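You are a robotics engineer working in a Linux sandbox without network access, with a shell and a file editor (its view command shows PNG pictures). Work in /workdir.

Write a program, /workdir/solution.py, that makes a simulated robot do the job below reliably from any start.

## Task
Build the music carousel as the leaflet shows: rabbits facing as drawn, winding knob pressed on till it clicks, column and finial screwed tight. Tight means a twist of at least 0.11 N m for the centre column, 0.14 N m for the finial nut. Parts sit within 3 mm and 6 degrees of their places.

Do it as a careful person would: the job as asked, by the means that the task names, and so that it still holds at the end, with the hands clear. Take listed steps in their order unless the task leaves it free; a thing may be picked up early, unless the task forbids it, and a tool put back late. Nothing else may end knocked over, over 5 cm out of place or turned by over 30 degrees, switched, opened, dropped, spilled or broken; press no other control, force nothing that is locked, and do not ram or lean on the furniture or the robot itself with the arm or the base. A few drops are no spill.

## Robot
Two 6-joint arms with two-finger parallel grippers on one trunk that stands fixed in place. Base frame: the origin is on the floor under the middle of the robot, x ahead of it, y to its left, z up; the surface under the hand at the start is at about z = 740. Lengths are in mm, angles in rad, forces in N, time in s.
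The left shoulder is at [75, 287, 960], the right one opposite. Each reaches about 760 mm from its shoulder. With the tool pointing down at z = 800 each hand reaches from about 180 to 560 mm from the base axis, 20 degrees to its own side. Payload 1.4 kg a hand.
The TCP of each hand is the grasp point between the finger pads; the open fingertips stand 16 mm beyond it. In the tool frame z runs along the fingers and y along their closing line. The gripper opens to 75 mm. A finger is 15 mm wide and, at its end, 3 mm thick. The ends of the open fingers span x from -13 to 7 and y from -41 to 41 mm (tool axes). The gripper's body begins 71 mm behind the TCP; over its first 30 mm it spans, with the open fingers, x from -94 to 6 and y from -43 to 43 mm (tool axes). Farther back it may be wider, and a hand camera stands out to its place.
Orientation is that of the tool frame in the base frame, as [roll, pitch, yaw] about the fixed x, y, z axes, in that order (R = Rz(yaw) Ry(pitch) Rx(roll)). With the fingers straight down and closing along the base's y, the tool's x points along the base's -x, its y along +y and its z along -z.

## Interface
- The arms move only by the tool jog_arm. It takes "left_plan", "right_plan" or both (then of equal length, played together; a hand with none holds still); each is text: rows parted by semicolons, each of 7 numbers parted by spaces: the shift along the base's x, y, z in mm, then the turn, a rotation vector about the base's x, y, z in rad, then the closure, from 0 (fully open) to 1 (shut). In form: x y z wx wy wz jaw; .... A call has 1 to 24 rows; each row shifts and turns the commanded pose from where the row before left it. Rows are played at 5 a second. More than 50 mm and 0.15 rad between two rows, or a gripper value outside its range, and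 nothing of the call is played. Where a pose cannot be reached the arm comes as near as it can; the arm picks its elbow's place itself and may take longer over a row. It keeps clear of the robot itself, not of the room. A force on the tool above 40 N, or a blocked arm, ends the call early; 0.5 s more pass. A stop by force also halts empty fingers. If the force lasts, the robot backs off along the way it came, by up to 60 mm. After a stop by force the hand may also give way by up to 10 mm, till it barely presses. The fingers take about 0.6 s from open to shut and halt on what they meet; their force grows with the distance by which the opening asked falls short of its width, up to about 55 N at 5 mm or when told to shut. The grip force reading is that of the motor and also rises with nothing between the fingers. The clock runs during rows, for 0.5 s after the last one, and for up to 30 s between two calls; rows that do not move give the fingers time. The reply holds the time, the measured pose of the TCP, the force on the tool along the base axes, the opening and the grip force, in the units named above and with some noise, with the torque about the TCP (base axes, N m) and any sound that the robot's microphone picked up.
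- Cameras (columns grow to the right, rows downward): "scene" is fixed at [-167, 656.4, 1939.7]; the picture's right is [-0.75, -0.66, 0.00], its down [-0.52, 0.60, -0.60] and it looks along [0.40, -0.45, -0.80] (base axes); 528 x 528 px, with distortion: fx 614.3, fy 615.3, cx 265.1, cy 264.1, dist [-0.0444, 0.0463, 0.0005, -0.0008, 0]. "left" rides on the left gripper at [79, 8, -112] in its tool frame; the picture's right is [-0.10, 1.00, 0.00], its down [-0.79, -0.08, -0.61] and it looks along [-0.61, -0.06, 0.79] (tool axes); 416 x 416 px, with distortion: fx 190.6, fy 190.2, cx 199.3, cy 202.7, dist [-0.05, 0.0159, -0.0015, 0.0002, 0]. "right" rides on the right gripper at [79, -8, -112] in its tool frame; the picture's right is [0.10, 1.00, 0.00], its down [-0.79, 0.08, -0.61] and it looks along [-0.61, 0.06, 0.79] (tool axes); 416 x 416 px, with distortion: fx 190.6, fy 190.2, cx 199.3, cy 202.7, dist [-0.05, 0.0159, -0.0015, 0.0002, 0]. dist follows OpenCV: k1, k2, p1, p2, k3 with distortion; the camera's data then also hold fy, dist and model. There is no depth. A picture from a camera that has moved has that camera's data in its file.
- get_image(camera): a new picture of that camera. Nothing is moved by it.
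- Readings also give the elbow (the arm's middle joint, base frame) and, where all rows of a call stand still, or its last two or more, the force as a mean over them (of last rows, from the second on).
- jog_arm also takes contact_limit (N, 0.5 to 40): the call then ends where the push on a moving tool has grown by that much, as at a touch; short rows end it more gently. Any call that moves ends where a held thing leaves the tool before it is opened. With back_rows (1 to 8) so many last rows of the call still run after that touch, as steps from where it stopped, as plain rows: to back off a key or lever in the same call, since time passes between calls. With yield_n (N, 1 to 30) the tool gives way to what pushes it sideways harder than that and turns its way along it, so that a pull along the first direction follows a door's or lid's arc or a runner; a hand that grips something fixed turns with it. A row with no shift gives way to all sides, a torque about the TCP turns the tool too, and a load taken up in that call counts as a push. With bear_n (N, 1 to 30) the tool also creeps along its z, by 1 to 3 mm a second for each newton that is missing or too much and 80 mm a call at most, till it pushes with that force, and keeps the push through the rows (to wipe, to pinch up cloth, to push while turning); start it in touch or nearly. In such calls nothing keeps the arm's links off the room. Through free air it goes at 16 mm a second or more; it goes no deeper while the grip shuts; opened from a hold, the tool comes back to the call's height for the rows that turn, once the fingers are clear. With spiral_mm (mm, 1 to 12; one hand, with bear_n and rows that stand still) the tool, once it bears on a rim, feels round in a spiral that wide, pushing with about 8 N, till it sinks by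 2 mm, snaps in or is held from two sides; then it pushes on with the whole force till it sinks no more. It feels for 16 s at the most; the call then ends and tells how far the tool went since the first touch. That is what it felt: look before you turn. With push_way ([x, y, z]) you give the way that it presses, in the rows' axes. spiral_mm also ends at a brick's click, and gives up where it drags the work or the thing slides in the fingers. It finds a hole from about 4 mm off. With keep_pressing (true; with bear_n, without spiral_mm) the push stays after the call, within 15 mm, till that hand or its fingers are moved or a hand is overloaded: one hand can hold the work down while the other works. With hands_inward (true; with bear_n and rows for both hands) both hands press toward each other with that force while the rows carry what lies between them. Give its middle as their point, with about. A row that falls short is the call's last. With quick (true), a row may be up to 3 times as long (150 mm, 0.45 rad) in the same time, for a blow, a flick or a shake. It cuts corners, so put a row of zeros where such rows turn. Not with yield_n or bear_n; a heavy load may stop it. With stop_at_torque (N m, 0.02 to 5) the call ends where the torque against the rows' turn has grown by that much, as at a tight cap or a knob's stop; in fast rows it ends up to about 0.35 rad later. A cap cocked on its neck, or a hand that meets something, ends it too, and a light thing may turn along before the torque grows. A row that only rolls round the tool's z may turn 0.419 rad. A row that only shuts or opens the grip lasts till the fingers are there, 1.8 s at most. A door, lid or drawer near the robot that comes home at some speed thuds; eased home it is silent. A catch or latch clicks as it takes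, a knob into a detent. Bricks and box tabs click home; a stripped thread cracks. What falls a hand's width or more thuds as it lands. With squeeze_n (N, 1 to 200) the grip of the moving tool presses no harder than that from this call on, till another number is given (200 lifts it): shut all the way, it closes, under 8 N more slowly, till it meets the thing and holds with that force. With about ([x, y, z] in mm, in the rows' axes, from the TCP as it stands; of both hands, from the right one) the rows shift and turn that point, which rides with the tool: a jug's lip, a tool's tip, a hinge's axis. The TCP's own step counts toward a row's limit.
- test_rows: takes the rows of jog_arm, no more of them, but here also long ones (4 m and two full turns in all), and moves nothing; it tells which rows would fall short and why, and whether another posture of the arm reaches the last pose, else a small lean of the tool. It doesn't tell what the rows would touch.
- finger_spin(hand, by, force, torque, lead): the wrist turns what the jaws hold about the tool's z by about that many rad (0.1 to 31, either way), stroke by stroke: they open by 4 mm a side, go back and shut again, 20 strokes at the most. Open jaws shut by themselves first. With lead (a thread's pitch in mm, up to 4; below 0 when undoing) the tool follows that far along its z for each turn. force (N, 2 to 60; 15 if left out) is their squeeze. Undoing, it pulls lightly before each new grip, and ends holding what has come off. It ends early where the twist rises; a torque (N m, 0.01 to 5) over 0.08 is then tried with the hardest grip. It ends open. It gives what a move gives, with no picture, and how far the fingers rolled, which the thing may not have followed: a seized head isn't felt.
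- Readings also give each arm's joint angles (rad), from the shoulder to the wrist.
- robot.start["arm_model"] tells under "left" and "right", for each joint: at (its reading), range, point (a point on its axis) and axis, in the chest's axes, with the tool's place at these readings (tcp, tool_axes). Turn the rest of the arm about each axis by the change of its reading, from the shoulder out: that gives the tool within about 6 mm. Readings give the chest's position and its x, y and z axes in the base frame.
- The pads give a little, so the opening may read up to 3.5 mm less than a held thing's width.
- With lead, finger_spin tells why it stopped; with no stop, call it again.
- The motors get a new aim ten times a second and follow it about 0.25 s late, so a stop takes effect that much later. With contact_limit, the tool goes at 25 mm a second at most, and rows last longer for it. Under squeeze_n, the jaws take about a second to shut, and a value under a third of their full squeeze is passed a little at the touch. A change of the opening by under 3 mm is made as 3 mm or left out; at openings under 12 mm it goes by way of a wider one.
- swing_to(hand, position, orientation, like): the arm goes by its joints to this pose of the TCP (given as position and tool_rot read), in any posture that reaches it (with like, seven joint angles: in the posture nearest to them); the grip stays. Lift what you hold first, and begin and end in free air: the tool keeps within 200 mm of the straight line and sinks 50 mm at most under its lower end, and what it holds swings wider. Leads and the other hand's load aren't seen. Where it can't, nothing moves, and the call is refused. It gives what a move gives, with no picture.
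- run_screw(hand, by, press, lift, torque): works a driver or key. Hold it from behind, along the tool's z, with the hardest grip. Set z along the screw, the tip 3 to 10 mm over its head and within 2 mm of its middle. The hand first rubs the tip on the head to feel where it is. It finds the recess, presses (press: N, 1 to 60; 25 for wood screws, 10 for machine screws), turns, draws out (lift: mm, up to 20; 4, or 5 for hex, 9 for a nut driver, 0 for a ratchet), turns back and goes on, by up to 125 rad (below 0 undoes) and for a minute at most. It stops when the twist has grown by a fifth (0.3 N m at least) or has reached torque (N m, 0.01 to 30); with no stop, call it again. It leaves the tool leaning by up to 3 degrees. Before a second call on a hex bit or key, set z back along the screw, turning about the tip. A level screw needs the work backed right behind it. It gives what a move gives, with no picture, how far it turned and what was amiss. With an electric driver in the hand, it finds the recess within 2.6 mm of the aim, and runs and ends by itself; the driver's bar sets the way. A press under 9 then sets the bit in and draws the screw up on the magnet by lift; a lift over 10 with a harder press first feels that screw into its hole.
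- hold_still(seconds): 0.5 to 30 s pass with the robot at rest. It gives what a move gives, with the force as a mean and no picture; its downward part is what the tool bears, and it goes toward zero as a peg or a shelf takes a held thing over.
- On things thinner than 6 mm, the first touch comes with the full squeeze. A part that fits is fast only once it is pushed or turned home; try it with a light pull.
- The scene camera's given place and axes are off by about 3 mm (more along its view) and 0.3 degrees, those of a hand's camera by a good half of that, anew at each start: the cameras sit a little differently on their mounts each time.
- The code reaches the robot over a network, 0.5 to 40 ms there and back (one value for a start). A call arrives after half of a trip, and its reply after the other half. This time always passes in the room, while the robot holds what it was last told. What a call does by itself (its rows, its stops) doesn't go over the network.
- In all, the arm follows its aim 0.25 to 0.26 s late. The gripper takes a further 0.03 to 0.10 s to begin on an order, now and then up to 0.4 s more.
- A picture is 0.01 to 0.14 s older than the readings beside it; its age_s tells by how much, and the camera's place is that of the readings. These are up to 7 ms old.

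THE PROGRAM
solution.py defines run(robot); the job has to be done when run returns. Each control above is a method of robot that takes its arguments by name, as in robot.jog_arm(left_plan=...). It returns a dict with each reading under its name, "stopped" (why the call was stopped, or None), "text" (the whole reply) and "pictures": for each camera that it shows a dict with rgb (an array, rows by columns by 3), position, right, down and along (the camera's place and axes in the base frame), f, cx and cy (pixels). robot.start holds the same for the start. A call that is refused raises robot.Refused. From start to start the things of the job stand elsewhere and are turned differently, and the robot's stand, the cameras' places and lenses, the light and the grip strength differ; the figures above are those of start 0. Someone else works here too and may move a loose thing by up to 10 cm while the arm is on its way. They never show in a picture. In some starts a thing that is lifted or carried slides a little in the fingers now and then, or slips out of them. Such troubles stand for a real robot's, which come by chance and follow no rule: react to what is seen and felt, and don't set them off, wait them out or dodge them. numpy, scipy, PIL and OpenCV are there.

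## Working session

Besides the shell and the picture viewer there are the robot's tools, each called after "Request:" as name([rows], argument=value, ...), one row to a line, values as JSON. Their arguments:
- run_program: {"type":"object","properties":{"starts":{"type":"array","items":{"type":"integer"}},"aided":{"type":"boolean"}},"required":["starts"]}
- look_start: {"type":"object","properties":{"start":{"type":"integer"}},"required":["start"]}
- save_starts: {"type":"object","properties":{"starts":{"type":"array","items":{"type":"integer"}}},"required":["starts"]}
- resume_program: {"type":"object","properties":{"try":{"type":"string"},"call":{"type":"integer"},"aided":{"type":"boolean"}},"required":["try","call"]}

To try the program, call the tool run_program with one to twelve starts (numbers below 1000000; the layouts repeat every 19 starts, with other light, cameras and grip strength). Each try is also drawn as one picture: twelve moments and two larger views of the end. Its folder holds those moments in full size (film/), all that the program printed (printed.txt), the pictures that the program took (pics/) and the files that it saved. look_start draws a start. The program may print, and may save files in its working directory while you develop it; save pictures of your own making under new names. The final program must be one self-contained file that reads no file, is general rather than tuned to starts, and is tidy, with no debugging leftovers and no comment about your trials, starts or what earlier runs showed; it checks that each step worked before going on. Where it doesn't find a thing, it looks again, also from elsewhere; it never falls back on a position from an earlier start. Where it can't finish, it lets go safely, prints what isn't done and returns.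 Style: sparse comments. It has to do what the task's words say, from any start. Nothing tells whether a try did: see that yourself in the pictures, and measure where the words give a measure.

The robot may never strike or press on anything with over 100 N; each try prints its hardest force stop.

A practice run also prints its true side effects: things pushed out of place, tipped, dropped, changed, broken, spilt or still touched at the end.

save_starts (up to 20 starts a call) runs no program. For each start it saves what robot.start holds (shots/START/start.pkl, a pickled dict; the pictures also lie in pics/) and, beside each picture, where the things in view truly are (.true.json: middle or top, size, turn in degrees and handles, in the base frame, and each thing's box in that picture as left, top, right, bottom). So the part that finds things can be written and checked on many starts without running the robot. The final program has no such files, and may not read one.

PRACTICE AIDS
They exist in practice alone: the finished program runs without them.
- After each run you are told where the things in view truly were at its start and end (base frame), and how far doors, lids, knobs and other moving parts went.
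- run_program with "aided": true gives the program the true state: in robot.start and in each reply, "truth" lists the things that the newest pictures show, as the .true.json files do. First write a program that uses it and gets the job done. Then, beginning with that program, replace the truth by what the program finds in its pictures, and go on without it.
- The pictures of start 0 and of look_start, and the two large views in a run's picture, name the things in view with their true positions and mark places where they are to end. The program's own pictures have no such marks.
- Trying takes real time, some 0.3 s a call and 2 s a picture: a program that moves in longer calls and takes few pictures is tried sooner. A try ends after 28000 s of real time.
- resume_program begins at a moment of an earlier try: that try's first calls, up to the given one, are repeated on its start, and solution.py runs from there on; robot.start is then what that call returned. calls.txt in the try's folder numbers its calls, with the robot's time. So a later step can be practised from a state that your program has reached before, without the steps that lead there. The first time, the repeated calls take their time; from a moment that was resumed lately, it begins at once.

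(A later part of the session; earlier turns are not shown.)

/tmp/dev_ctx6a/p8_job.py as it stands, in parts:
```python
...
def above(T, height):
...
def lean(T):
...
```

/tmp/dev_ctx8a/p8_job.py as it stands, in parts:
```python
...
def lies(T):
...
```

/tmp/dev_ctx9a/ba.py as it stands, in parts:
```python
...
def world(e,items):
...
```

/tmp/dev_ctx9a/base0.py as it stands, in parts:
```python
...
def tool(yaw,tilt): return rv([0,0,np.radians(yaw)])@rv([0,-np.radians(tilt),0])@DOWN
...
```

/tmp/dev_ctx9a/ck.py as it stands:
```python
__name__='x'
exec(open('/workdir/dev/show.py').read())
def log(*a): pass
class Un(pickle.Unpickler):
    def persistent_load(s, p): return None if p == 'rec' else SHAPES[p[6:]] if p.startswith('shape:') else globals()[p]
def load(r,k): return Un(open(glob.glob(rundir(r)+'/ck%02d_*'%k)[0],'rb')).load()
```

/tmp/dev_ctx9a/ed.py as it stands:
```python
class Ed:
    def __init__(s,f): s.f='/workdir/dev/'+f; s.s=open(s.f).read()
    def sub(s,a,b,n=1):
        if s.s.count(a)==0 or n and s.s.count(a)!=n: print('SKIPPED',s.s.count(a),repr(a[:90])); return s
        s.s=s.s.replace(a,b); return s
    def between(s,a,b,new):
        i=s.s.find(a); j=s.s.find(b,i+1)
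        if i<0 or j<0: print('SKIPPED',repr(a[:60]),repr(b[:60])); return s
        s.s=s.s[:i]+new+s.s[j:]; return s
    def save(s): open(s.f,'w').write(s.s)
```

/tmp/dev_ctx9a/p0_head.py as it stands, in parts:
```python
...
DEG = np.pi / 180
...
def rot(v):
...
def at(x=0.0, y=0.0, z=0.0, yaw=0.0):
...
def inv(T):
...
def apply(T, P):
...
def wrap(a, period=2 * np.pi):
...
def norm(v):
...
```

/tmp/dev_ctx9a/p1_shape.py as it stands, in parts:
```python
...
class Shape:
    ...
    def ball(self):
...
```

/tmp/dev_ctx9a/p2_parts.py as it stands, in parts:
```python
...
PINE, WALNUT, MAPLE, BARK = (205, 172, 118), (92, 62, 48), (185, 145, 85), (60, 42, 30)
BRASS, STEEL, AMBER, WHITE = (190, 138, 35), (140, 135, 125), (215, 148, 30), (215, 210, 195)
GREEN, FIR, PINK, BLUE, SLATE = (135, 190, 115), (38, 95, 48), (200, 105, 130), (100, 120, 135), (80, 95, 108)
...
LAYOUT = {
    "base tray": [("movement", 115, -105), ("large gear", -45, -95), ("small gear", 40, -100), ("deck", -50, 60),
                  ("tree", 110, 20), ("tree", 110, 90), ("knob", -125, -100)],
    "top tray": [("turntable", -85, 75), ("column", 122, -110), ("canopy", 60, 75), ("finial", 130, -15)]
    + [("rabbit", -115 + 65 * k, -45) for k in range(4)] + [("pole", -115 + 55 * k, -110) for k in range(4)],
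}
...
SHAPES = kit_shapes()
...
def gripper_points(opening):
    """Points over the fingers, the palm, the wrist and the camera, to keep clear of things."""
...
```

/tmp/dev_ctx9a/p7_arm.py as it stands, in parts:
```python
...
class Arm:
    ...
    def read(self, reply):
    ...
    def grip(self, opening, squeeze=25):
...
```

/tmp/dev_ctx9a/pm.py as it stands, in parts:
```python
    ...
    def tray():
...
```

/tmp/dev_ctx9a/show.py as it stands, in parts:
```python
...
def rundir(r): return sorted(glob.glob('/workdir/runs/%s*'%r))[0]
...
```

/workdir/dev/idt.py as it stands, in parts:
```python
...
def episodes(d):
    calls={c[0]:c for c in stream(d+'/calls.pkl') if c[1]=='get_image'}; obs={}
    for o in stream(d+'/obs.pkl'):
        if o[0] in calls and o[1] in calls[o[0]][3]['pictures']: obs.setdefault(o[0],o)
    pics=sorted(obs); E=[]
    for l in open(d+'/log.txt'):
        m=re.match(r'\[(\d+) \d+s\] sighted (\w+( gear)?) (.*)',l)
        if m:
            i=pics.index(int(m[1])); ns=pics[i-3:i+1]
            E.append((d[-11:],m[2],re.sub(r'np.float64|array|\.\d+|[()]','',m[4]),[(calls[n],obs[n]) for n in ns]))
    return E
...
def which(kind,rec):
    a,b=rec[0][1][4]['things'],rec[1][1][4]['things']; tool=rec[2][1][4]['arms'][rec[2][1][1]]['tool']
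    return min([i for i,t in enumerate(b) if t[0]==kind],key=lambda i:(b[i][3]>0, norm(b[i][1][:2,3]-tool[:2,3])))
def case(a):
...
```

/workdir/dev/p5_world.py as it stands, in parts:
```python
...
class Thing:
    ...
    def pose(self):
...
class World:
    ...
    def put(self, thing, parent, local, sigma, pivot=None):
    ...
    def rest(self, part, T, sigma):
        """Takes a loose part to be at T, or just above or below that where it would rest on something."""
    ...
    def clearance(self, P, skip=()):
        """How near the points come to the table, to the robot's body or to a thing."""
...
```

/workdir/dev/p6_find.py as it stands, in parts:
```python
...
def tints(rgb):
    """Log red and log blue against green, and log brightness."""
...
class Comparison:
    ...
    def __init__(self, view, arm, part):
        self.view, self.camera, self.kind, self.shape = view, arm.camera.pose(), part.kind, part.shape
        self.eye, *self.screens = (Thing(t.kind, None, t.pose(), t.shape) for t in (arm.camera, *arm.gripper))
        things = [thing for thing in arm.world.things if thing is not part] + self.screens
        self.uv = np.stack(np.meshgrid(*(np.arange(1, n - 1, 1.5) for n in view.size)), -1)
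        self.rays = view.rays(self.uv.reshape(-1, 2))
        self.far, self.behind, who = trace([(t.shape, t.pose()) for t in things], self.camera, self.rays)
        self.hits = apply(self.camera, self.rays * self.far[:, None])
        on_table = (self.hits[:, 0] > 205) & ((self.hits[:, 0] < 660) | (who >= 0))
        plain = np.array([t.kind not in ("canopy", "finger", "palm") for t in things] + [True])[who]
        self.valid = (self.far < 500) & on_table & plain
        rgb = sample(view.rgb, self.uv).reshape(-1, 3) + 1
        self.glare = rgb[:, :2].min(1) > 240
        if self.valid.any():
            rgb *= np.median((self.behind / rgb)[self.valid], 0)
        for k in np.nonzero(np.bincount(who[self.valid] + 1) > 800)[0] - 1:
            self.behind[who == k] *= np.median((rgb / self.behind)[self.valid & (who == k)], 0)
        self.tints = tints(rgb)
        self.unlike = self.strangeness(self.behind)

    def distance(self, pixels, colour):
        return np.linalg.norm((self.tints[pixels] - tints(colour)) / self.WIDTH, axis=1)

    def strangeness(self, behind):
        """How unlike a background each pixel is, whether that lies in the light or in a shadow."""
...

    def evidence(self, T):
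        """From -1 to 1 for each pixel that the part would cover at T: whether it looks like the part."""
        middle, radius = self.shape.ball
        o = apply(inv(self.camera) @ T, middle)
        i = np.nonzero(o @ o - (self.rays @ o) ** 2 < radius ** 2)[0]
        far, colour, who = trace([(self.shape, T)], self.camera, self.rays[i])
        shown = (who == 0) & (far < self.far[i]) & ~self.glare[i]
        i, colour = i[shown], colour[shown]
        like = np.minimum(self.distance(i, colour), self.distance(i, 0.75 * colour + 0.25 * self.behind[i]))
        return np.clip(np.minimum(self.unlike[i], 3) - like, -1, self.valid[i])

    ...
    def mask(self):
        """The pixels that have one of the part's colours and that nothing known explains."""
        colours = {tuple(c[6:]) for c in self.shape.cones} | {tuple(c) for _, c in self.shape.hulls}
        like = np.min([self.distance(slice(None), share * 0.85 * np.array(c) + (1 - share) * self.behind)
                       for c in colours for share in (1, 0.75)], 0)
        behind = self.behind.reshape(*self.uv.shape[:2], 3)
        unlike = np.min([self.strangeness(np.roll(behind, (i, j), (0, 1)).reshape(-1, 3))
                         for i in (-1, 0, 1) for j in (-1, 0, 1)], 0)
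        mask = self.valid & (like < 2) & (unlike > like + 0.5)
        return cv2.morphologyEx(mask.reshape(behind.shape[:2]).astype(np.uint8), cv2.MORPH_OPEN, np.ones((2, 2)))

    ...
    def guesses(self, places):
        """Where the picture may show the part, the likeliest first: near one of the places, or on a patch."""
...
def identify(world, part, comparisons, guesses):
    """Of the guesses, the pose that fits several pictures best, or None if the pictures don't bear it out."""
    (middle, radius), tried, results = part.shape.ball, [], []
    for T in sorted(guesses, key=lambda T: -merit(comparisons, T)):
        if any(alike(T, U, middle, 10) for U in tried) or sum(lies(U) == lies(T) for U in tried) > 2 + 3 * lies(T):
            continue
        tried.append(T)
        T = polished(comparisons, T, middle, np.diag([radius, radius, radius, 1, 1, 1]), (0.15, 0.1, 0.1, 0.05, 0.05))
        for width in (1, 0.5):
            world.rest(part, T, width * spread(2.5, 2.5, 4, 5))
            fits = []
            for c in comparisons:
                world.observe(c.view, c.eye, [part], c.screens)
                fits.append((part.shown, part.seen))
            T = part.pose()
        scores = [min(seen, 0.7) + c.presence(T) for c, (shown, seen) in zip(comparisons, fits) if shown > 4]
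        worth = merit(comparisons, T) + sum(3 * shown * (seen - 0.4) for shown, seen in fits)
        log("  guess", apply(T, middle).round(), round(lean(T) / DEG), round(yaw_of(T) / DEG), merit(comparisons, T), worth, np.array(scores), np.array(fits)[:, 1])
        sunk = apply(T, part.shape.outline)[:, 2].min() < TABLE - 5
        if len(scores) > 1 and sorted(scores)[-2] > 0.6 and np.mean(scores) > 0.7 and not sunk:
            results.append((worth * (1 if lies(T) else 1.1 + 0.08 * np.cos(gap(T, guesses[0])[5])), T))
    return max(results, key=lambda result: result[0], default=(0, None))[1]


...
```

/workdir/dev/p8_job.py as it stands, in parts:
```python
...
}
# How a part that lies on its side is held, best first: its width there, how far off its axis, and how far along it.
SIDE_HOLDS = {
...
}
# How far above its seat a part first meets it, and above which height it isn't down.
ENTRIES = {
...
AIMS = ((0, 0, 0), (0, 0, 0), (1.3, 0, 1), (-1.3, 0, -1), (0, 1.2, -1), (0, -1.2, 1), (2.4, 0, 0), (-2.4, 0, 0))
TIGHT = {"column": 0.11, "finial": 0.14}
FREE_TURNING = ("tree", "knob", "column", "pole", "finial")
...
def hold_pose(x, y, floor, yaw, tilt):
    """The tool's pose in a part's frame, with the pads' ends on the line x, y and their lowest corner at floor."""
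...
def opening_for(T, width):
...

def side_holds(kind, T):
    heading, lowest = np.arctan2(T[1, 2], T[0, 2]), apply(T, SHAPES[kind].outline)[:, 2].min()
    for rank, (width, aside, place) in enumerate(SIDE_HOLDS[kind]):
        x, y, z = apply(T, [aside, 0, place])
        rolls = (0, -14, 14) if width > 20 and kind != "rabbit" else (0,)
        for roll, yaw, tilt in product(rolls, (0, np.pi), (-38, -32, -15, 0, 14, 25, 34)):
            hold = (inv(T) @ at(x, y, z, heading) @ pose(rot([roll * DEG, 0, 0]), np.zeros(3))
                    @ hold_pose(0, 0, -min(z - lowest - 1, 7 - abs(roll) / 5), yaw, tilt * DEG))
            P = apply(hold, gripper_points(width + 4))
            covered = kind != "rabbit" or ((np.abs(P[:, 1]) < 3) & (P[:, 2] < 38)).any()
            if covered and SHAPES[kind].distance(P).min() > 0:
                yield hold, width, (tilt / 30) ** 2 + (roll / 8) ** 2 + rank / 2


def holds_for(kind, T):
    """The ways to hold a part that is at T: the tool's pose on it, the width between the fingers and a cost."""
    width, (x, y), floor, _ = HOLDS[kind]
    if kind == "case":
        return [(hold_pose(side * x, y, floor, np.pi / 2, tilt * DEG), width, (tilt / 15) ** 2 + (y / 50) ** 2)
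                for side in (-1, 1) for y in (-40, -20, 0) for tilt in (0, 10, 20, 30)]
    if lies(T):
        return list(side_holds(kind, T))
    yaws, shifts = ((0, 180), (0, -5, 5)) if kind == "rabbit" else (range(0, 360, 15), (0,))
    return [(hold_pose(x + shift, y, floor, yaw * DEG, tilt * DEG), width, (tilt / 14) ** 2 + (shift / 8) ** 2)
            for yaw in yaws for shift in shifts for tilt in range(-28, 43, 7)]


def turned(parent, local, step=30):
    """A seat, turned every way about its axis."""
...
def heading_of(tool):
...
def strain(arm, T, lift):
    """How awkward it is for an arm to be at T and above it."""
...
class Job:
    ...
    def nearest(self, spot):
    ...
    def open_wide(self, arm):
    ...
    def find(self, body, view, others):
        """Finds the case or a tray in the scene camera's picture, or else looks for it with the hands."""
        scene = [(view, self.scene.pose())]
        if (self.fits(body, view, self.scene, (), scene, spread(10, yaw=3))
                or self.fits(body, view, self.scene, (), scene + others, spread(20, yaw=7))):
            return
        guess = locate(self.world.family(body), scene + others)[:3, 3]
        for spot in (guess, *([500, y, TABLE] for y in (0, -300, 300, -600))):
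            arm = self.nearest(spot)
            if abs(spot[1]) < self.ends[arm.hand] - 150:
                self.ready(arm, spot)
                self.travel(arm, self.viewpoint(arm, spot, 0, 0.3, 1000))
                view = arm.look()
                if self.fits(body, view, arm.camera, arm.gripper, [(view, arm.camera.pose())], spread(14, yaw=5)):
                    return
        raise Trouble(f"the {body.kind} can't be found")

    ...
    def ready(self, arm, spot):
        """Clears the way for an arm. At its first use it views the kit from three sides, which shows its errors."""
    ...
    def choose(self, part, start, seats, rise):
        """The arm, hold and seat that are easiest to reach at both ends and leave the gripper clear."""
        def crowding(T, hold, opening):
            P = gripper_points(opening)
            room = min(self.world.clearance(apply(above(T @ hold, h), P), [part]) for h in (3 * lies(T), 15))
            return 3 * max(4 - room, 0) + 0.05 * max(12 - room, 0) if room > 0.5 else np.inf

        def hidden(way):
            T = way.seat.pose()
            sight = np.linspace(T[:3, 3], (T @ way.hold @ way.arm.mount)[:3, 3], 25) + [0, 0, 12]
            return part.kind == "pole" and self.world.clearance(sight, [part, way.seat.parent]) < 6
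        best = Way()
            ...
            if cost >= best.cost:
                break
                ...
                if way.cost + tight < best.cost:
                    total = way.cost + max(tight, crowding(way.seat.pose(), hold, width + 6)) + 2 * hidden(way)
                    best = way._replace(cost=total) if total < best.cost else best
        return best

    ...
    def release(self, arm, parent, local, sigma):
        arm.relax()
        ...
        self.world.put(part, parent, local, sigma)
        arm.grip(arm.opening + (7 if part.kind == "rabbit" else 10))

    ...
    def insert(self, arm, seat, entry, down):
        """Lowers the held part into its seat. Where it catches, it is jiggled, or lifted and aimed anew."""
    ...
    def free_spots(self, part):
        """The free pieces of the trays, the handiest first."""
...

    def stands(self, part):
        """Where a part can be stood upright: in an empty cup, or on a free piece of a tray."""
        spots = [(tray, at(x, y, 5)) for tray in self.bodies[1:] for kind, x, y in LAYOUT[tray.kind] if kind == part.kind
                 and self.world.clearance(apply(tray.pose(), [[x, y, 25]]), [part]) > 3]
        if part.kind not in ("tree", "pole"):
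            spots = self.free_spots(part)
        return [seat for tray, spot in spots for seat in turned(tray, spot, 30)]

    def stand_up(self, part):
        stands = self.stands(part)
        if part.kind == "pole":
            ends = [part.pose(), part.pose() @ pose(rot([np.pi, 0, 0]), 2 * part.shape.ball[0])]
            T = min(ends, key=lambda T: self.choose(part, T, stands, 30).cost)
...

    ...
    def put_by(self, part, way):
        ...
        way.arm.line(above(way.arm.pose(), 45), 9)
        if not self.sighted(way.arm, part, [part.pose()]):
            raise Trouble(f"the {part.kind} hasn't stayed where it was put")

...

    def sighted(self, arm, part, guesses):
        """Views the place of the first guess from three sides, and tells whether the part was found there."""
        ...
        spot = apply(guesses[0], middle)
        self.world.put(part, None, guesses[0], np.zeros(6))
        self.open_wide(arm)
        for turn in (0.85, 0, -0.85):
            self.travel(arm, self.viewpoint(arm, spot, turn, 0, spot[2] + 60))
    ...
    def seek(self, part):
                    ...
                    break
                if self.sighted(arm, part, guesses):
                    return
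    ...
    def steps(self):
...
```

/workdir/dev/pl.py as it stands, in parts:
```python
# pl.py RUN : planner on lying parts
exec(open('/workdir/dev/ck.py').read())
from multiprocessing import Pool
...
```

View /workdir/v/a.png

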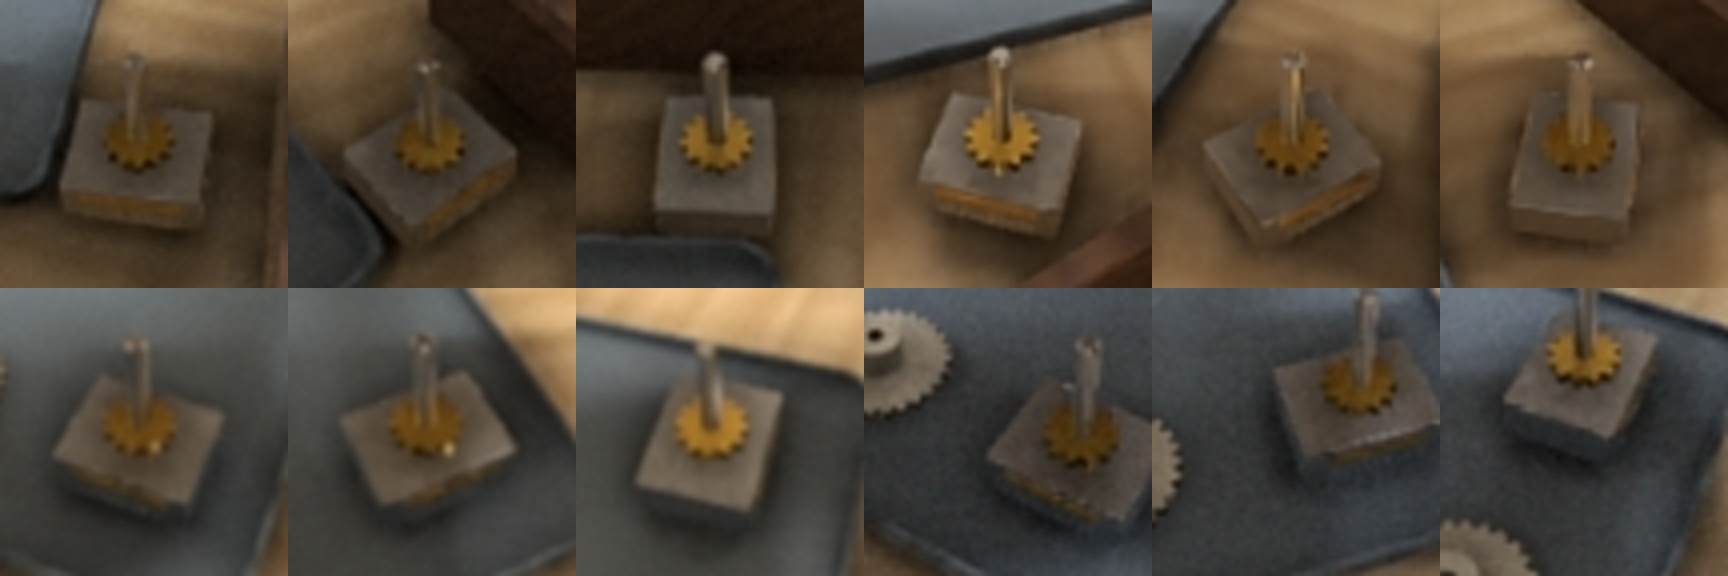

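```bash
cd /workdir && python - <<'E'
import sys; sys.path.insert(0,'dev')
from ed import Ed
e=Ed('p6_find.py')
e.between('''    def distance(self, pixels, colour):''','''    def evidence''','''    def distance(self, colour, pixels=slice(None)):
        """How unlike a colour the pixels are, whether that is lit or lies in a shadow."""
        lit, dark = (np.linalg.norm((self.tints[pixels] - tints(colour * light)) / self.WIDTH, axis=1)
                     for light in (1, self.SHADOW))
        return np.minimum(lit, dark + 0.2)

''')
e.sub('self.strangeness(self.behind)','self.distance(self.behind)')
e.sub('self.strangeness(np.roll','self.distance(np.roll')
e.sub('np.minimum(self.distance(i, colour), self.distance(i, 0.75 * colour + 0.25 * self.behind[i]))','np.minimum(self.distance(colour, i), self.distance(0.75 * colour + 0.25 * self.behind[i], i))')
e.sub('self.distance(slice(None), share * 0.85','self.distance(share * 0.85')
e.save()
e=Ed('p2_parts.py')
e.sub("(140, 135, 125), (215, 148, 30)","(135, 124, 108), (215, 148, 30)")
e.save()
e=Ed('idt.py')
e.sub("tool=rec[2][1][4]['arms'][rec[2][1][1]]['tool']","tool=rec[2][1][4]['arms'][rec[2][1][1]]['tool']@at(-50)")
e.sub("key=lambda i:(b[i][3]>0, norm(b[i][1][:2,3]-tool[:2,3])))","key=lambda i:norm(apply(b[i][1],SHAPES[kind].ball[0])[:2]-tool[:2,3]))")
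e.save()
E
grep -n STEEL dev/p*.py | cut -c1-100; V=1 timeout 550 python dev/idt.py 030_start60:50 030_start65:36,46 030_start57:53,1312,1145 030_start63:49 2>&1 | cut -c1-170
```

```text
dev/p2_parts.py:6:BRASS, STEEL, AMBER, WHITE = (190, 138, 35), (135, 124, 108), (215, 148, 30), (215
dev/p2_parts.py:46:    s = S["movement"] = Shape().box((85, 80, 75), 41.2, 33.4, 0, 15.2).box(STEEL,
dev/pm.py:3:PINK=(200,105,130); WHITE=(215,210,195); STEEL=(140,135,125); FIR=(38,95,48); DARK=(45,4
dev/pm.py:23:    S['movement']=Shape().box(STEEL,g.ma,g.mb,0,g.mh).tube(BRASS,g.mpr,0,g.mpz0,g.mpz,g
030_start60 movement 50 old [379, 156, 755], 120 | new err [ 8.5 -5.7 -0.7] lean 1 yaw -84 xz 0.0 | true ([364, 136, 769], 0, -83.0) 14s
  guess [373. 130. 768.] 0 -83 735.0 725.9 [0.72 0.87 1.15] [0.32 0.38 0.49]
  guess [373. 130. 768.] 1 -84 740.1 727.6 [0.72 0.87 1.15] [0.31 0.37 0.48]
  guess [373. 130. 768.] 1 95 743.4 722.6 [0.73 0.85 1.15] [0.32 0.35 0.48]
  guess [379. 132. 758.] 90 24 385.2 164.9 [0.31 0.36 0.62] [0.12 0.11 0.19]
  guess [380. 131. 749.] 82 156 264.8 128.7 [0.43 0.23 0.64] [0.19 0.08 0.32]
030_start65 movement 36 old False | new False | true ([379, -191, 769], 0, -34.0) 13s
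  guess [ 383. -193.  769.] 0 -50 416.7 305.4 [0.51 0.57 0.67] [0.3  0.28 0.34]
  guess [ 383. -196.  772.] 9 136 269.0 -43.4 [0.49 0.23 0.2 ] [0.31 0.05 0.05]
  guess [ 383. -193.  768.] 2 58 385.0 286.8 [0.51 0.58 0.63] [0.35 0.3  0.3 ]
030_start65 movement 46 old [344, -63, 761], 113 | new False | true ([379, -191, 769], 0, -34.0) 8s
  guess [347. -63. 759.] 109 132 177.3 -66.0 [0.19 0.29 0.06] [0.15 0.07 0.03]
030_start57 movement 53 old [368, 224, 773], 0 | new err [-0.8  0.2  0.4] lean 0 yaw -83 xz -0.0 | true ([375, 220, 773], 0, -82.0) 13s
  guess [369. 224. 773.] 0 -83 956.4 1025.3 [1.07 1.14 1.07] [0.47 0.44 0.46]
  guess [369. 224. 773.] 0 97 953.4 1034.5 [1.08 1.15 1.08] [0.48 0.45 0.48]
  guess [369. 224. 773.] 0 -83 955.5 1029.3 [1.07 1.14 1.08] [0.47 0.44 0.48]
  guess [371. 230. 767.] 84 57 255.8 6.3 [0.26 0.4  0.29] [0.16 0.18 0.08]
  guess [370. 222. 763.] 80 31 363.4 161.4 [0.32 0.43 0.54] [0.16 0.11 0.17]
030_start57 pole 1145 old [ 412, -297, 775], 1 | new err [-1.3  0.6  0.5] lean 2 yaw -105 xz -0.0 | true ([365, 25, 840], 0, -33.0) 8s
  guess [365.  32. 840.] 2 -105 551.7 640.2 [1.09 1.45 1.58] [0.69 0.74 0.85]
  guess [393.   1. 837.] 33 -141 95.6 42.5 [-0.51  1.08] [0.   0.08 0.31]
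  guess [377.  36. 812.] 78 -82 -49.2 -65.1 [ 1.32 -0.22] [0.73 0.07 0.  ]
  guess [377.  35. 809.] 107 104 -12.0 -49.0 [-0.03] [0.  0.1 0. ]
030_start57 pole 1312 old [ 412, -297, 776], 6 | new err [-1.4  0.6  0.2] lean 1 yaw -125 xz -0.0 | true ([374, 24, 840], 0, -46.0) 6s
  guess [374.  31. 840.] 1 -125 395.6 482.9 [1.37 1.56] [0.97 0.94 0.  ]
  guess [385.  29. 840.] 16 -101 307.5 385.6 [1.65] [0.   0.86 0.  ]
030_start63 movement 49 old [386, 202, 774], 0 | new err [-0.6  1.2  0.5] lean 0 yaw 90 xz 0.0 | true ([392, 206, 773], 0, -90.0) 12s
  guess [387. 202. 774.] 0 90 993.0 1152.1 [1.07 1.25 1.16] [0.46 0.62 0.53]
  guess [386. 203. 774.] 1 15 886.0 867.3 [0.96 0.98 0.92] [0.39 0.4  0.37]
  guess [386. 203. 774.] 1 -165 886.3 873.6 [0.97 0.98 0.93] [0.4  0.39 0.38]
  guess [386. 202. 766.] 84 60 342.5 100.2 [0.26 0.57 0.27] [0.15 0.21 0.07]
  guess [388. 200. 767.] 83 25 332.5 80.5 [0.34 0.33 0.42] [0.18 0.1  0.14]
  guess [388. 217. 768.] 89 100 268.2 -5.6 [0.33 0.25 0.22] [0.23 0.06 0.02]
```

```bash
cd /workdir && awk -F'[][ ]' '$2>=1099 && $2<=1146' runs/030_start57/log.txt | grep -v settle | sed 's/np.float64//g; s/array//g' | cut -c1-150 | tail -32; python - <<'E'
import os; os.environ['LIB']='1'
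exec(open('/workdir/dev/idt.py').read())
for e in episodes(rundir('030_start57')):
    if e[3][-1][0][0]==1145:
        for c,o in e[3]: print(c[0],o[1],o[4]['arms'][o[1]]['tool'][:3,3],[t[1][:3,3].round() for t in o[4]['things'] if t[0]=='pole'])
E
```

```text
[1099 2356s]   guess [348. -22. 815.] 100 149 196.17 257.92 [1.28 1.13 1.24]
[1099 2356s]   guess [348. -23. 815.] 100 -30 198.74 260.05 [1.29 1.12 1.25]
[1099 2356s]   guess [348. -23. 815.] 80 -23 194.4 245.91 [1.27 1.09 1.25]
[1099 2356s]   guess [348. -23. 815.] 80 156 194.59 252.62 [1.27 1.14 1.24]
[1099 2356s]   guess [326. -44. 840.] 13 -155 51.27 10.01 [0.32 1.15 0.07]
[1099 2356s]   guess [341. -50. 839.] 19 68 -25.73 -94.21 [ 1.16 -0.25 -0.29]
[1099 2356s]   guess [323. -34. 835.] 33 -161 -14.73 -61.85 [ 0.37 -0.31  0.87]
[1099 2356s] sighted pole (([347.98, -22.51, 815.01]), (99.81468762591061))
[1099 2356s] way pole 8.01 left [-15.   -1.1   1.    1.    1.3  -0.2   1. ] [65.2 -1.   1.2  1.1 -0.3  0.1  0. ]
[1104 2379s] seen pole 0.43 44.13 -0.22
[1108 2384s] poor case 1033.27 416.61
[1108 2384s]   stays case 416.61 419.21 1031.71 [ 0.   -0.01 -0.   -0.   -0.    0.03]
[1108 2384s] align [-2.23  0.41  1.31]
[1112 2389s] align [-2.02  1.83 -0.74]
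[1116 2393s] align [-0.59  1.61  0.36]
[1118 2395s] grip 6.9 7.2 [ 0.04 -0.74 -0.51 -0.85 -0.02 -0.5 ] 0.9
[1120 2398s] poor case 986.44 411.33
[1120 2398s]   stays case 411.33 410.71 986.7 [ 0.01  0.01  0.   -0.    0.    0.02]
[1120 2398s] held 0.81 48.67 [-0.14 -0.78 -0.58  0.05 -0.07 -0.58] 6.9
[1123 2408s] held 0.99 66.58 [-0.38 -0.53 -0.01  0.08 -0.54 -0.42] 6.9
[1127 2412s] align [-1.04  1.3   1.42]
[1131 2415s] align [-1.    0.84 -1.72]
[1133 2416s] align [-0.9   0.67 -1.17]
[1134 2419s] entered [-0.1  -0.03  7.57] level 13
[1136 2420s] down [ 0.29 -0.64  0.43] 0.99 (([ -0.09,   0.03, -89.87]), 0.68)
[1145 2438s]   guess [ 413. -298.  776.] 1 39 27.42 118.46 [1.18 0.64 0.91]
[1145 2438s]   guess [ 413. -298.  777.] 4 -158 27.25 113.84 [1.13 0.64 0.91]
[1145 2438s]   guess [ 412. -296.  795.] 5 -152 10.48 80.79 [1.11 0.37 0.72]
[1145 2438s] sighted pole (([ 412.87, -297.71,  775.62]), (1.1733262285828734))
[1145 2438s] way pole 0.26 right [ 6.2  0.   0.5  1.8  0.7 -0.  -0.1] [ 7.3  0.8  0.5  1.5  0.9 -0.   0. ]
1136 left [ 408.57 -290.53  809.4 ] [array([438., -83., 744.]), array([375.,  29., 806.]), array([ 413., -298.,  746.]), array([ 412., -353.,  745.])]
1141 left [241.95 -56.24 883.01] [array([438., -83., 744.]), array([376.,  30., 806.]), array([ 412., -298.,  745.]), array([ 412., -353.,  745.])]
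1143 left [263.78 -42.9  877.55] [array([438., -83., 744.]), array([376.,  30., 806.]), array([ 412., -298.,  745.]), array([ 412., -353.,  745.])]
1145 left [283.19 -32.62 897.94] [array([438., -83., 744.]), array([376.,  30., 806.]), array([ 412., -298.,  745.]), array([ 412., -353.,  745.])]
```

```bash
cd /workdir && python - <<'E'
import sys; sys.path.insert(0,'dev')
from ed import Ed
e=Ed('p8_job.py')
e.between('# How a part that lies on its side is held','# How far above its seat','''# How a part that lies on its side is held, best first: its width there, and how far along it.
SIDE_HOLDS = {
    "movement": [(6, z) for z in (45, 36)], "tree": [(22.6, z) for z in (27, 22, 32)], "knob": [(22.2, 9)],
    "rabbit": [(10, 28), (24.2, 5), (10, 20), (24.2, 3.5)], "finial": [(20.6, 6)],
    "column": [(21.8, z) for z in (58, 66, 44, 28, 10)], "pole": [(7.2, z) for z in (54, 61, 44, 33, 20, 8)],
}
''')
e.between('def side_holds(','def holds_for(','''def side_holds(kind, T):
    heading, lowest = np.arctan2(T[1, 2], T[0, 2]), apply(T, SHAPES[kind].outline)[:, 2].min()
    for rank, (width, place) in enumerate(SIDE_HOLDS[kind]):
        x, y, z = apply(T, [0, 0, place])
        rolls, depths = (0, -14, 14) if width > 20 else (0,), (7,)
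        if kind == "rabbit":
            across = (at(yaw=-heading) @ T)[1:3, int(width < 20)]
            rolls, depths = [wrap(np.arctan2(across[1], across[0]), np.pi) / DEG], (4.5, 2)
        for roll, depth, yaw, tilt in product(rolls, depths, (0, np.pi), (-38, -32, -15, 0, 14, 25, 34, 40)):
            hold = (inv(T) @ at(x, y, z, heading) @ pose(rot([roll * DEG, 0, 0]), np.zeros(3))
                    @ hold_pose(0, 0, -min(z - lowest - 1, depth, 7 - abs(roll) / 5), yaw, tilt * DEG))
            if abs(roll) < 30 and SHAPES[kind].distance(apply(hold, gripper_points(width + 4))).min() > 0:
                yield hold, width, (tilt / 30) ** 2 + (roll / 8) ** 2 + rank / 2 + (depths[0] - depth) / 2


''')
e.sub('''def side_holds(kind, T):''','''def opening_after(kind, width):
    """How far the fingers open to let go. A rabbit's nose and tail stand out over its base."""
    return width + (10 if kind != "rabbit" else 7 if width < 20 else 22)


def side_holds(kind, T):''')
e.sub('''        arm.grip(arm.opening + (7 if part.kind == "rabbit" else 10))''','''        arm.grip(opening_after(part.kind, arm.opening))''')
e.sub('''                    total = way.cost + max(tight, crowding(way.seat.pose(), hold, width + 6)) + 2 * hidden(way)
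''','''                    end = crowding(way.seat.pose(), hold, max(opening_after(part.kind, width) - 4, width + 6))
                    total = way.cost + max(tight, end) + 2 * hidden(way)
''')
e.between('    def stands(self, part):','    def stand_up(','''    def stands(self, part):
        """Where a part can be stood upright: in an empty cup, or on a free piece of a tray. For a rabbit the
        gripper may have to reach below it, which it can at the deck's edge."""
        spots = [(tray, at(x, y, 5)) for tray in self.bodies[1:] for kind, x, y in LAYOUT[tray.kind] if kind == part.kind
                 and self.world.clearance(apply(tray.pose(), [[x, y, 25]]), [part]) > 3]
        if part.kind not in ("tree", "pole"):
            spots = self.free_spots(part)
        if part.kind == "rabbit":
            spots += [(self.parts["deck"][0], at(x, y, 14)) for x, y in DECK_EDGE]
        return [seat for base, spot in spots for seat in turned(base, spot, 30)]

''')
e.sub('''TIGHT = {''','''DECK_EDGE = ((83, 63), (83, -63), (-83, -63), (-35, -65))
TIGHT = {''')
e.sub('''        if not self.sighted(way.arm, part, [part.pose()]):''','''        if not self.sighted(part, [part.pose()]):''')
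e.sub('''    def sighted(self, arm, part, guesses):''','''    def sighted(self, part, guesses):''')
e.sub('''        self.world.put(part, None, guesses[0], np.zeros(6))
        self.open_wide(arm)
''','''        arm = self.nearest(spot)
        self.world.put(part, None, guesses[0], np.zeros(6))
        self.ready(arm, spot)
        self.open_wide(arm)
''')
e.sub('''if self.sighted(arm, part, guesses):''','''if self.sighted(part, guesses):''')
e.save()
e=Ed('p6_find.py')
e.sub("sorted(scores)[-2] > 0.6 and np.mean(scores) > 0.7","sorted(scores)[-2] > 0.5 and np.mean(scores) > 0.58")
e.save()
E
cat > dev/rb.py <<'E'
# rb.py RUN:K:kind:i ... : the plan for a part as it lay at a checkpoint
exec(open('/workdir/dev/ck.py').read())
def trial(job,part):
    step,_,parent,local=[s for s in job.steps() if s[1] is part][0]; out=[]
    def tilt(U): return '%d'%(np.sign(-U[2,0])*(180-lean(U)/DEG))
    def put_by(part,way):
        out.append('(%.1f %s w%.0f %s>%s %s %s %s)'%(way.cost,way.arm.hand[0],way.width,tilt(part.pose()@way.hold),tilt(way.seat.pose()@way.hold),'L' if lies(way.seat.pose()) else 'U',way.seat.parent.kind,way.seat.local[:2,3].round().astype(int).tolist())); job.world.rest(part,way.seat.pose(),np.zeros(6))
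    class Done(Exception): pass
    def carry(part,way,entry): put_by(part,way); raise Done
    job.put_by=put_by; job.carry=carry; t=time.time()
    try: step(part,parent,local)
    except Done: pass
    except Trouble as e: out.append(str(e))
    return ' '.join(out)+' %.0fs'%(time.time()-t)
if not os.environ.get('LIB'):
  for a in sys.argv[1:]:
    r,k,kind,i=a.split(':'); job=load(r,int(k)); part=job.parts[kind][int(i)]; T=part.pose()
    print(a,T[:3,3].round(),T[2,:3].round(2),trial(job,part))
    if os.environ.get('V'):
      for hold,width,cost in holds_for(kind,T):
        U=T@hold; P=gripper_points(opening_for(T,width))
        room=[round(job.world.clearance(apply(above(U,h),P),[part]),1) for h in (0,3,15)]
        st=[round(strain(a,U,25),1) for a in job.arms]
        if min(st)<99: print('  ',width,(inv(T)@U@at(z=10))[:3,3].round(),'tilt',round(np.arcsin(U[2,0])/-DEG),'head',round(heading_of(U)/DEG),[float(x) for x in room],[float(x) for x in st])
E
python dev/rb.py 030_start57:60:rabbit:0 030_start57:61:rabbit:1 030_start57:63:rabbit:3 030_start63:61:rabbit:1 030_start63:62:rabbit:2; V=1 python dev/rb.py 030_start57:64:pole:0 | head -40
```

```text
030_start57:60:rabbit:0 [ 483. -189.  756.] [-0.02 -0.99 -0.14] (16.1 r w24 0>7 L top tray [-122, 1]) (11.3 r w24 34>-55 U deck [83, -63]) (3.5 l w10 20>21 U turntable [0, -36]) 13s
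030_start57:61:rabbit:1 [ 480. -252.  759.] [ 0.    0.98 -0.19] (13.1 r w24 40>-61 U deck [83, -63]) (5.9 l w10 13>13 U base tray [0, -90]) (4.2 l w10 -14>-14 U turntable [36, 0]) 2s
030_start57:63:rabbit:3 [ 468. -397.  758.] [-0.2   0.97 -0.12] (15.8 r w24 27>18 L top tray [-56, 52]) (10.3 r w24 34>-55 U deck [83, -63]) (3.3 r w10 20>21 U turntable [-36, 0]) 15s
030_start63:61:rabbit:1 [ 503. -245.  750.] [ 0.02 -0.98  0.18] (8.8 r w24 40>-40 U deck [83, -63]) (3.1 r w10 20>21 U turntable [36, 0]) 1s
030_start63:62:rabbit:2 [ 466. -325.  758.] [ 0.15  0.97 -0.19] (14.3 r w24 16>3 L top tray [-82, 43]) (11.0 r w24 40>-50 U deck [83, -63]) (4.2 l w10 20>21 U turntable [0, 36]) 12s
030_start57:64:pole:0 [437. -84. 745.] [ 0.01  1.   -0.01] there is no way to carry the pole 10s
   7.2 [ 0.  4. 53.] tilt 14 head 33 [-2.7, -2.5, -0.3] [inf, 0.0]
   7.2 [ 0.  4. 53.] tilt 25 head 33 [-3.9, -2.4, -1.3] [inf, 0.0]
   7.2 [ 0.  4. 53.] tilt 34 head 33 [-3.9, -3.8, -1.1] [2.1, 0.0]
   7.2 [ 0.  4. 53.] tilt 40 head 33 [-3.9, -3.8, -2.0] [1.6, 0.0]
   7.2 [ 0.  4. 55.] tilt -38 head -147 [-4.0, -3.8, -3.6] [1.8, inf]
   7.2 [ 0.  4. 55.] tilt -32 head -147 [-4.0, -3.8, -3.6] [1.7, inf]
   7.2 [ 0.  4. 55.] tilt -15 head -147 [-3.8, -3.6, -2.1] [2.9, inf]
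   7.2 [ 0.  4. 60.] tilt 14 head 33 [-1.7, -2.4, 0.7] [inf, 0.0]
   7.2 [ 0.  4. 60.] tilt 25 head 33 [-2.9, -2.4, -1.2] [inf, 0.0]
   7.2 [ 0.  4. 60.] tilt 34 head 33 [-4.0, -4.0, -1.1] [2.2, 0.0]
   7.2 [ 0.  5. 60.] tilt 40 head 33 [-4.0, -4.0, -2.0] [1.6, 0.0]
   7.2 [ 0.  5. 62.] tilt -38 head -147 [-4.0, -4.0, -3.6] [1.8, inf]
   7.2 [ 0.  5. 62.] tilt -32 head -147 [-3.9, -4.0, -3.4] [1.7, inf]
   7.2 [ 0.  4. 62.] tilt -15 head -147 [-4.0, -3.6, -2.4] [3.2, inf]
   7.2 [ 0.  3. 42.] tilt 0 head 33 [-2.7, -1.1, -0.0] [inf, 0.6]
   7.2 [ 0.  3. 43.] tilt 14 head 33 [-2.4, -2.5, 0.1] [inf, 0.0]
   7.2 [ 0.  4. 43.] tilt 25 head 33 [-3.6, -2.5, -1.0] [inf, 0.0]
   7.2 [ 0.  4. 43.] tilt 34 head 33 [-3.6, -3.4, -0.9] [2.0, 0.0]
   7.2 [ 0.  4. 43.] tilt 40 head 33 [-3.6, -3.5, -2.0] [1.6, 0.0]
   7.2 [ 0.  4. 45.] tilt -38 head -147 [-3.8, -3.8, -3.9] [1.9, inf]
   7.2 [ 0.  4. 45.] tilt -32 head -147 [-3.8, -3.8, -3.9] [1.7, inf]
   7.2 [ 0.  4. 45.] tilt -15 head -147 [-3.7, -3.8, -1.7] [2.6, inf]
   7.2 [ 0.  3. 31.] tilt 0 head 33 [-2.7, -1.1, -0.0] [inf, 0.1]
   7.2 [ 0.  3. 32.] tilt 14 head 33 [-2.2, -2.5, 0.5] [inf, 0.0]
   7.2 [ 0.  3. 32.] tilt 25 head 33 [-3.2, -2.5, -0.6] [inf, 0.0]
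   7.2 [ 0.  4. 32.] tilt 34 head 33 [-3.4, -3.1, -0.7] [1.9, 0.0]
   7.2 [ 0.  4. 32.] tilt 40 head 33 [-3.4, -3.5, -1.9] [1.7, 0.0]
   7.2 [ 0.  4. 34.] tilt -38 head -147 [-4.0, -3.9, -4.0] [2.0, inf]
   7.2 [ 0.  4. 34.] tilt -32 head -147 [-3.9, -3.9, -3.8] [1.7, inf]
   7.2 [ 0.  4. 34.] tilt -15 head -147 [-3.9, -3.9, -1.3] [2.3, inf]
   7.2 [ 0.  3. 18.] tilt 0 head 33 [-2.4, -1.0, -0.0] [inf, 0.0]
   7.2 [ 0.  3. 19.] tilt 14 head 33 [-2.5, -2.4, 0.9] [inf, 0.0]
   7.2 [ 0.  3. 19.] tilt 25 head 33 [-2.9, -2.6, -0.1] [inf, 0.0]
   7.2 [ 0.  4. 19.] tilt 34 head 33 [-3.8, -2.8, -0.7] [1.9, 0.0]
   7.2 [ 0.  4. 19.] tilt 40 head 33 [-3.9, -3.9, -1.4] [1.8, 0.0]
   7.2 [ 0.  4. 21.] tilt -38 head -147 [-4.0, -4.0, -3.8] [2.3, inf]
   7.2 [ 0.  4. 21.] tilt -32 head -147 [-3.9, -3.9, -3.5] [1.9, inf]
   7.2 [ 0.  4. 21.] tilt -15 head -147 [-3.8, -3.6, -1.0] [2.2, inf]
   7.2 [0. 3. 6.] tilt 0 head 33 [-2.4, -1.0, 0.0] [inf, 0.0]
```

```bash
cd /workdir && awk -F'[][ ]' '$2>=382 && $2<=478' runs/030_start63/log.txt | grep -v -e settle -e "  guess" -e align | sed 's/np.float64//g; s/array//g' | cut -c1-150; python dev/pi.py tree 030_start57 030_start63;  python dev/pi.py rabbit 029 030_start63; cat dev/build.py
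```

```text
[382 670s] sighted tree (([590.21, 227.97, 752.69]), (79.99294090673472))
[382 670s] way tree 4.77 left [-32.    0.1   1.1   1.2   0.7   0.5  -1.9] [47.9 -0.2  0.6  2.2 -0.5  0.   0. ]
[385 686s] seen tree 0.43 38.56 0.54
[395 696s] grip 22.1 22.6 [ 2.33  1.62  1.52 -2.45  0.14  3.51] 0.82
[397 697s] held 0.8 49.4 [ 2.49  1.16  1.53 -0.56  0.2   2.51] 22.1
[400 705s] held 0.94 53.64 [ 2.59  1.59  1.51 -0.78  0.37  3.61] 22.1
[407 713s] entered [ 3.21 -0.51  8.26] level 13
[409 714s] down [ 6.93 -1.61  7.85] 0.84 (([ -0.06,   0.04, -90.52]), 0.91)
[415 722s] entered [-1.05  0.19  3.33] level 13
[417 723s] down [-2.63  0.33 -1.02] 0.78 (([ -0.06,   0.05, -90.57]), 0.92)
[426 739s] sighted tree (([526.4 , 169.81, 754.85]), (88.4076405302877))
[426 739s] way tree 6.37 left [ 0.  -0.1  1.1  1.1  0.8  0.2 -0.6] [-1.6 -0.1  0.8  1.6  0.9  0.1  1.1]
[428 755s] seen tree 0.61 43.29 0.91
[433 759s] grip 21.9 22.6 [-1.37 -0.31 -3.17  0.36  0.07  0.67] 0.48
[435 761s] held 0.68 43.39 [-1.48 -0.26 -3.2  -0.03 -0.26 -0.09] 21.9
[437 767s] held 0.66 46.0 [-1.75 -0.33 -3.08 -0.04 -0.73 -0.12] 21.9
[442 775s] entered [-1.57  0.64  2.82] level 13
[444 776s] down [-1.76 -0.16 -1.3 ] 0.59 (([ -0.07,   0.04, -90.55]), 0.88)
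[454 795s] sighted tree (([402.07, 293.65, 755.72]), (89.50888224121537))
[454 795s] way tree 2.23 left [-32.   -0.3   1.    1.5   1.1  -0.4   0.8] [57.5 -0.8  0.3  2.5 -0.6 -0.5 -0.3]
[456 806s] seen tree 0.92 47.66 0.95
[461 810s] grip 21.8 22.6 [-0.21 -0.12  0.97 -0.29 -0.37 -0.29] 0.95
[463 812s] held 0.93 43.43 [-0.29 -0.18  1.07  0.05 -0.63 -0.29] 21.8
[466 820s] held 1.0 20.35 [-0.35 -0.14  1.04  0.03 -0.54 -0.06] 21.8
[471 828s] entered [ 2.97 -1.97  6.42] level 8
[472 831s] jiggled [ 0.75 -2.5   2.28]
[474 832s] SLID tree 4.5
[474 832s]   stays tree 0.0 0.0 0.0 [0. 0. 0. 0. 0. 0.]
[474 832s] down [ 1.97 -0.08 -3.94] 0.0 (([0.01, 0.18, 0.11]), 0.7)
[478 837s] placed tree [ 0.07 -0.03  0.38 -0.28 -0.16  0.  ] 0.98 17.31 -0.0
[478 837s] ==== step 7 mount knob real 1221
[478 837s] way knob 0.4 left [-0.2  0.4  0.8  1.7  0.7  0.  -0.1] [-0.1 -0.8  0.6  1.7  0.8  0.  -0. ]
030_start57 t0!out | t0e-0=-1 | t14!out | t54e7=2 | t7e1=1
030_start63 t7!out | t25e2=-0 | t55e4=1 | t7e9j9=9e1=1 | t14!out | t48e8=8e3=-1 | t-2e3=-1 | t58e6j2S=-4
029_start30 t-14e1=1 | t-14!out
029_start33 t-14e4j-0=1 | t-14e1=1 | t21e7j7=9e8j8=9e7j8=8e6j5=7e7j7=9e6j1=2 | t21e0=0
029_start35 t-14e1=1 | t21e-2=-0 | t21e1=1 | t21e3=1 | t21e-1=0
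029_start36 t-14e3j-2=1 | t-14e0=1 | t21e3j-0=1 | t21e4j-0=0
029_start37 t-14e-0=0 | t-14e-1=0 | t22e-1=0 | t21e-0=0
029_start38 t-14e-0=-0 | t21e4j0=1 | t-14e-0=0 | t21e0=1
029_start41 
029_start42 t-14e3j-1=1 | t-7e0=1 | t22e-1=1 | t21e1=2
029_start43 t-14e-1=1 | t-14e0=1 | t21e-0=1 | t20e-0=0
029_start45 t-14e-1=1 | t21e4j4=5e6j6=7e6j6=8e6j6=8e9j6=7e6j6=7e8j9=10e5j5=7!in | t-14e1=2 | t21e-0=0 | t-13e4j3=5e2=3
029_start46 t-14e1=1 | t21e-0=1 | t14e4=0 | t-14e5j1=1 | t21e4=0 | t-8e0=1
029_start53 t-14e-0=1 | t-14e3=5e3j-1=1 | t22e1=0 | t21e5j1=2
030_start63 t-14!out | t-14e4j-1=0 | t21!out | t21!was | t55!fingers | t-46!fingers | t-14!out | t21!out | t21e5j0=1
# build.py [last=K] [from=RUN:STEP] [extra=file] | final
import sys,glob,re
a=dict(x.split('=',1) if '=' in x else (x,1) for x in sys.argv[1:]); cfg={}
src=''.join(open(f).read() for f in sorted(glob.glob('/workdir/dev/p[0-9]_*.py')))
if 'last' in a: cfg['last']=int(a['last'])
if 'extra' in a: cfg['extra']=open(a['extra']).read()
if 'pre' in a: cfg['pre']=open(a['pre']).read()
if 'from' in a:
    r,k=a['from'].split(':'); f=glob.glob('/workdir/runs/%s*/ck%02d_*.pkl'%(r,int(k)))[0]
    cfg.update(ck=f,first=int(k),call=int(f[:-4].split('_')[-1])); print('resume',f.split('/')[-2],'call',cfg['call'])
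if 'drop' in a: cfg['drop']=a['drop']
if 'call' in a: cfg['call']=int(a['call'])
if 'first' in a: cfg['first']=int(a['first'])
if 'final' in a:
    import ast
    drop=set()
    for n in ast.walk(ast.parse(src)):
        if isinstance(n,ast.Expr) and isinstance(n.value,ast.Call) and getattr(n.value.func,'id','')=='log': drop|=set(range(n.lineno,n.end_lineno+1))
    src=''.join(l for i,l in enumerate(src.splitlines(True),1) if i not in drop)
else: src+=open('/workdir/dev/devhook.py').read().replace('@CFG@',repr(cfg))
compile(src,'s','exec'); open('/workdir/solution.py','w').write(src)
```

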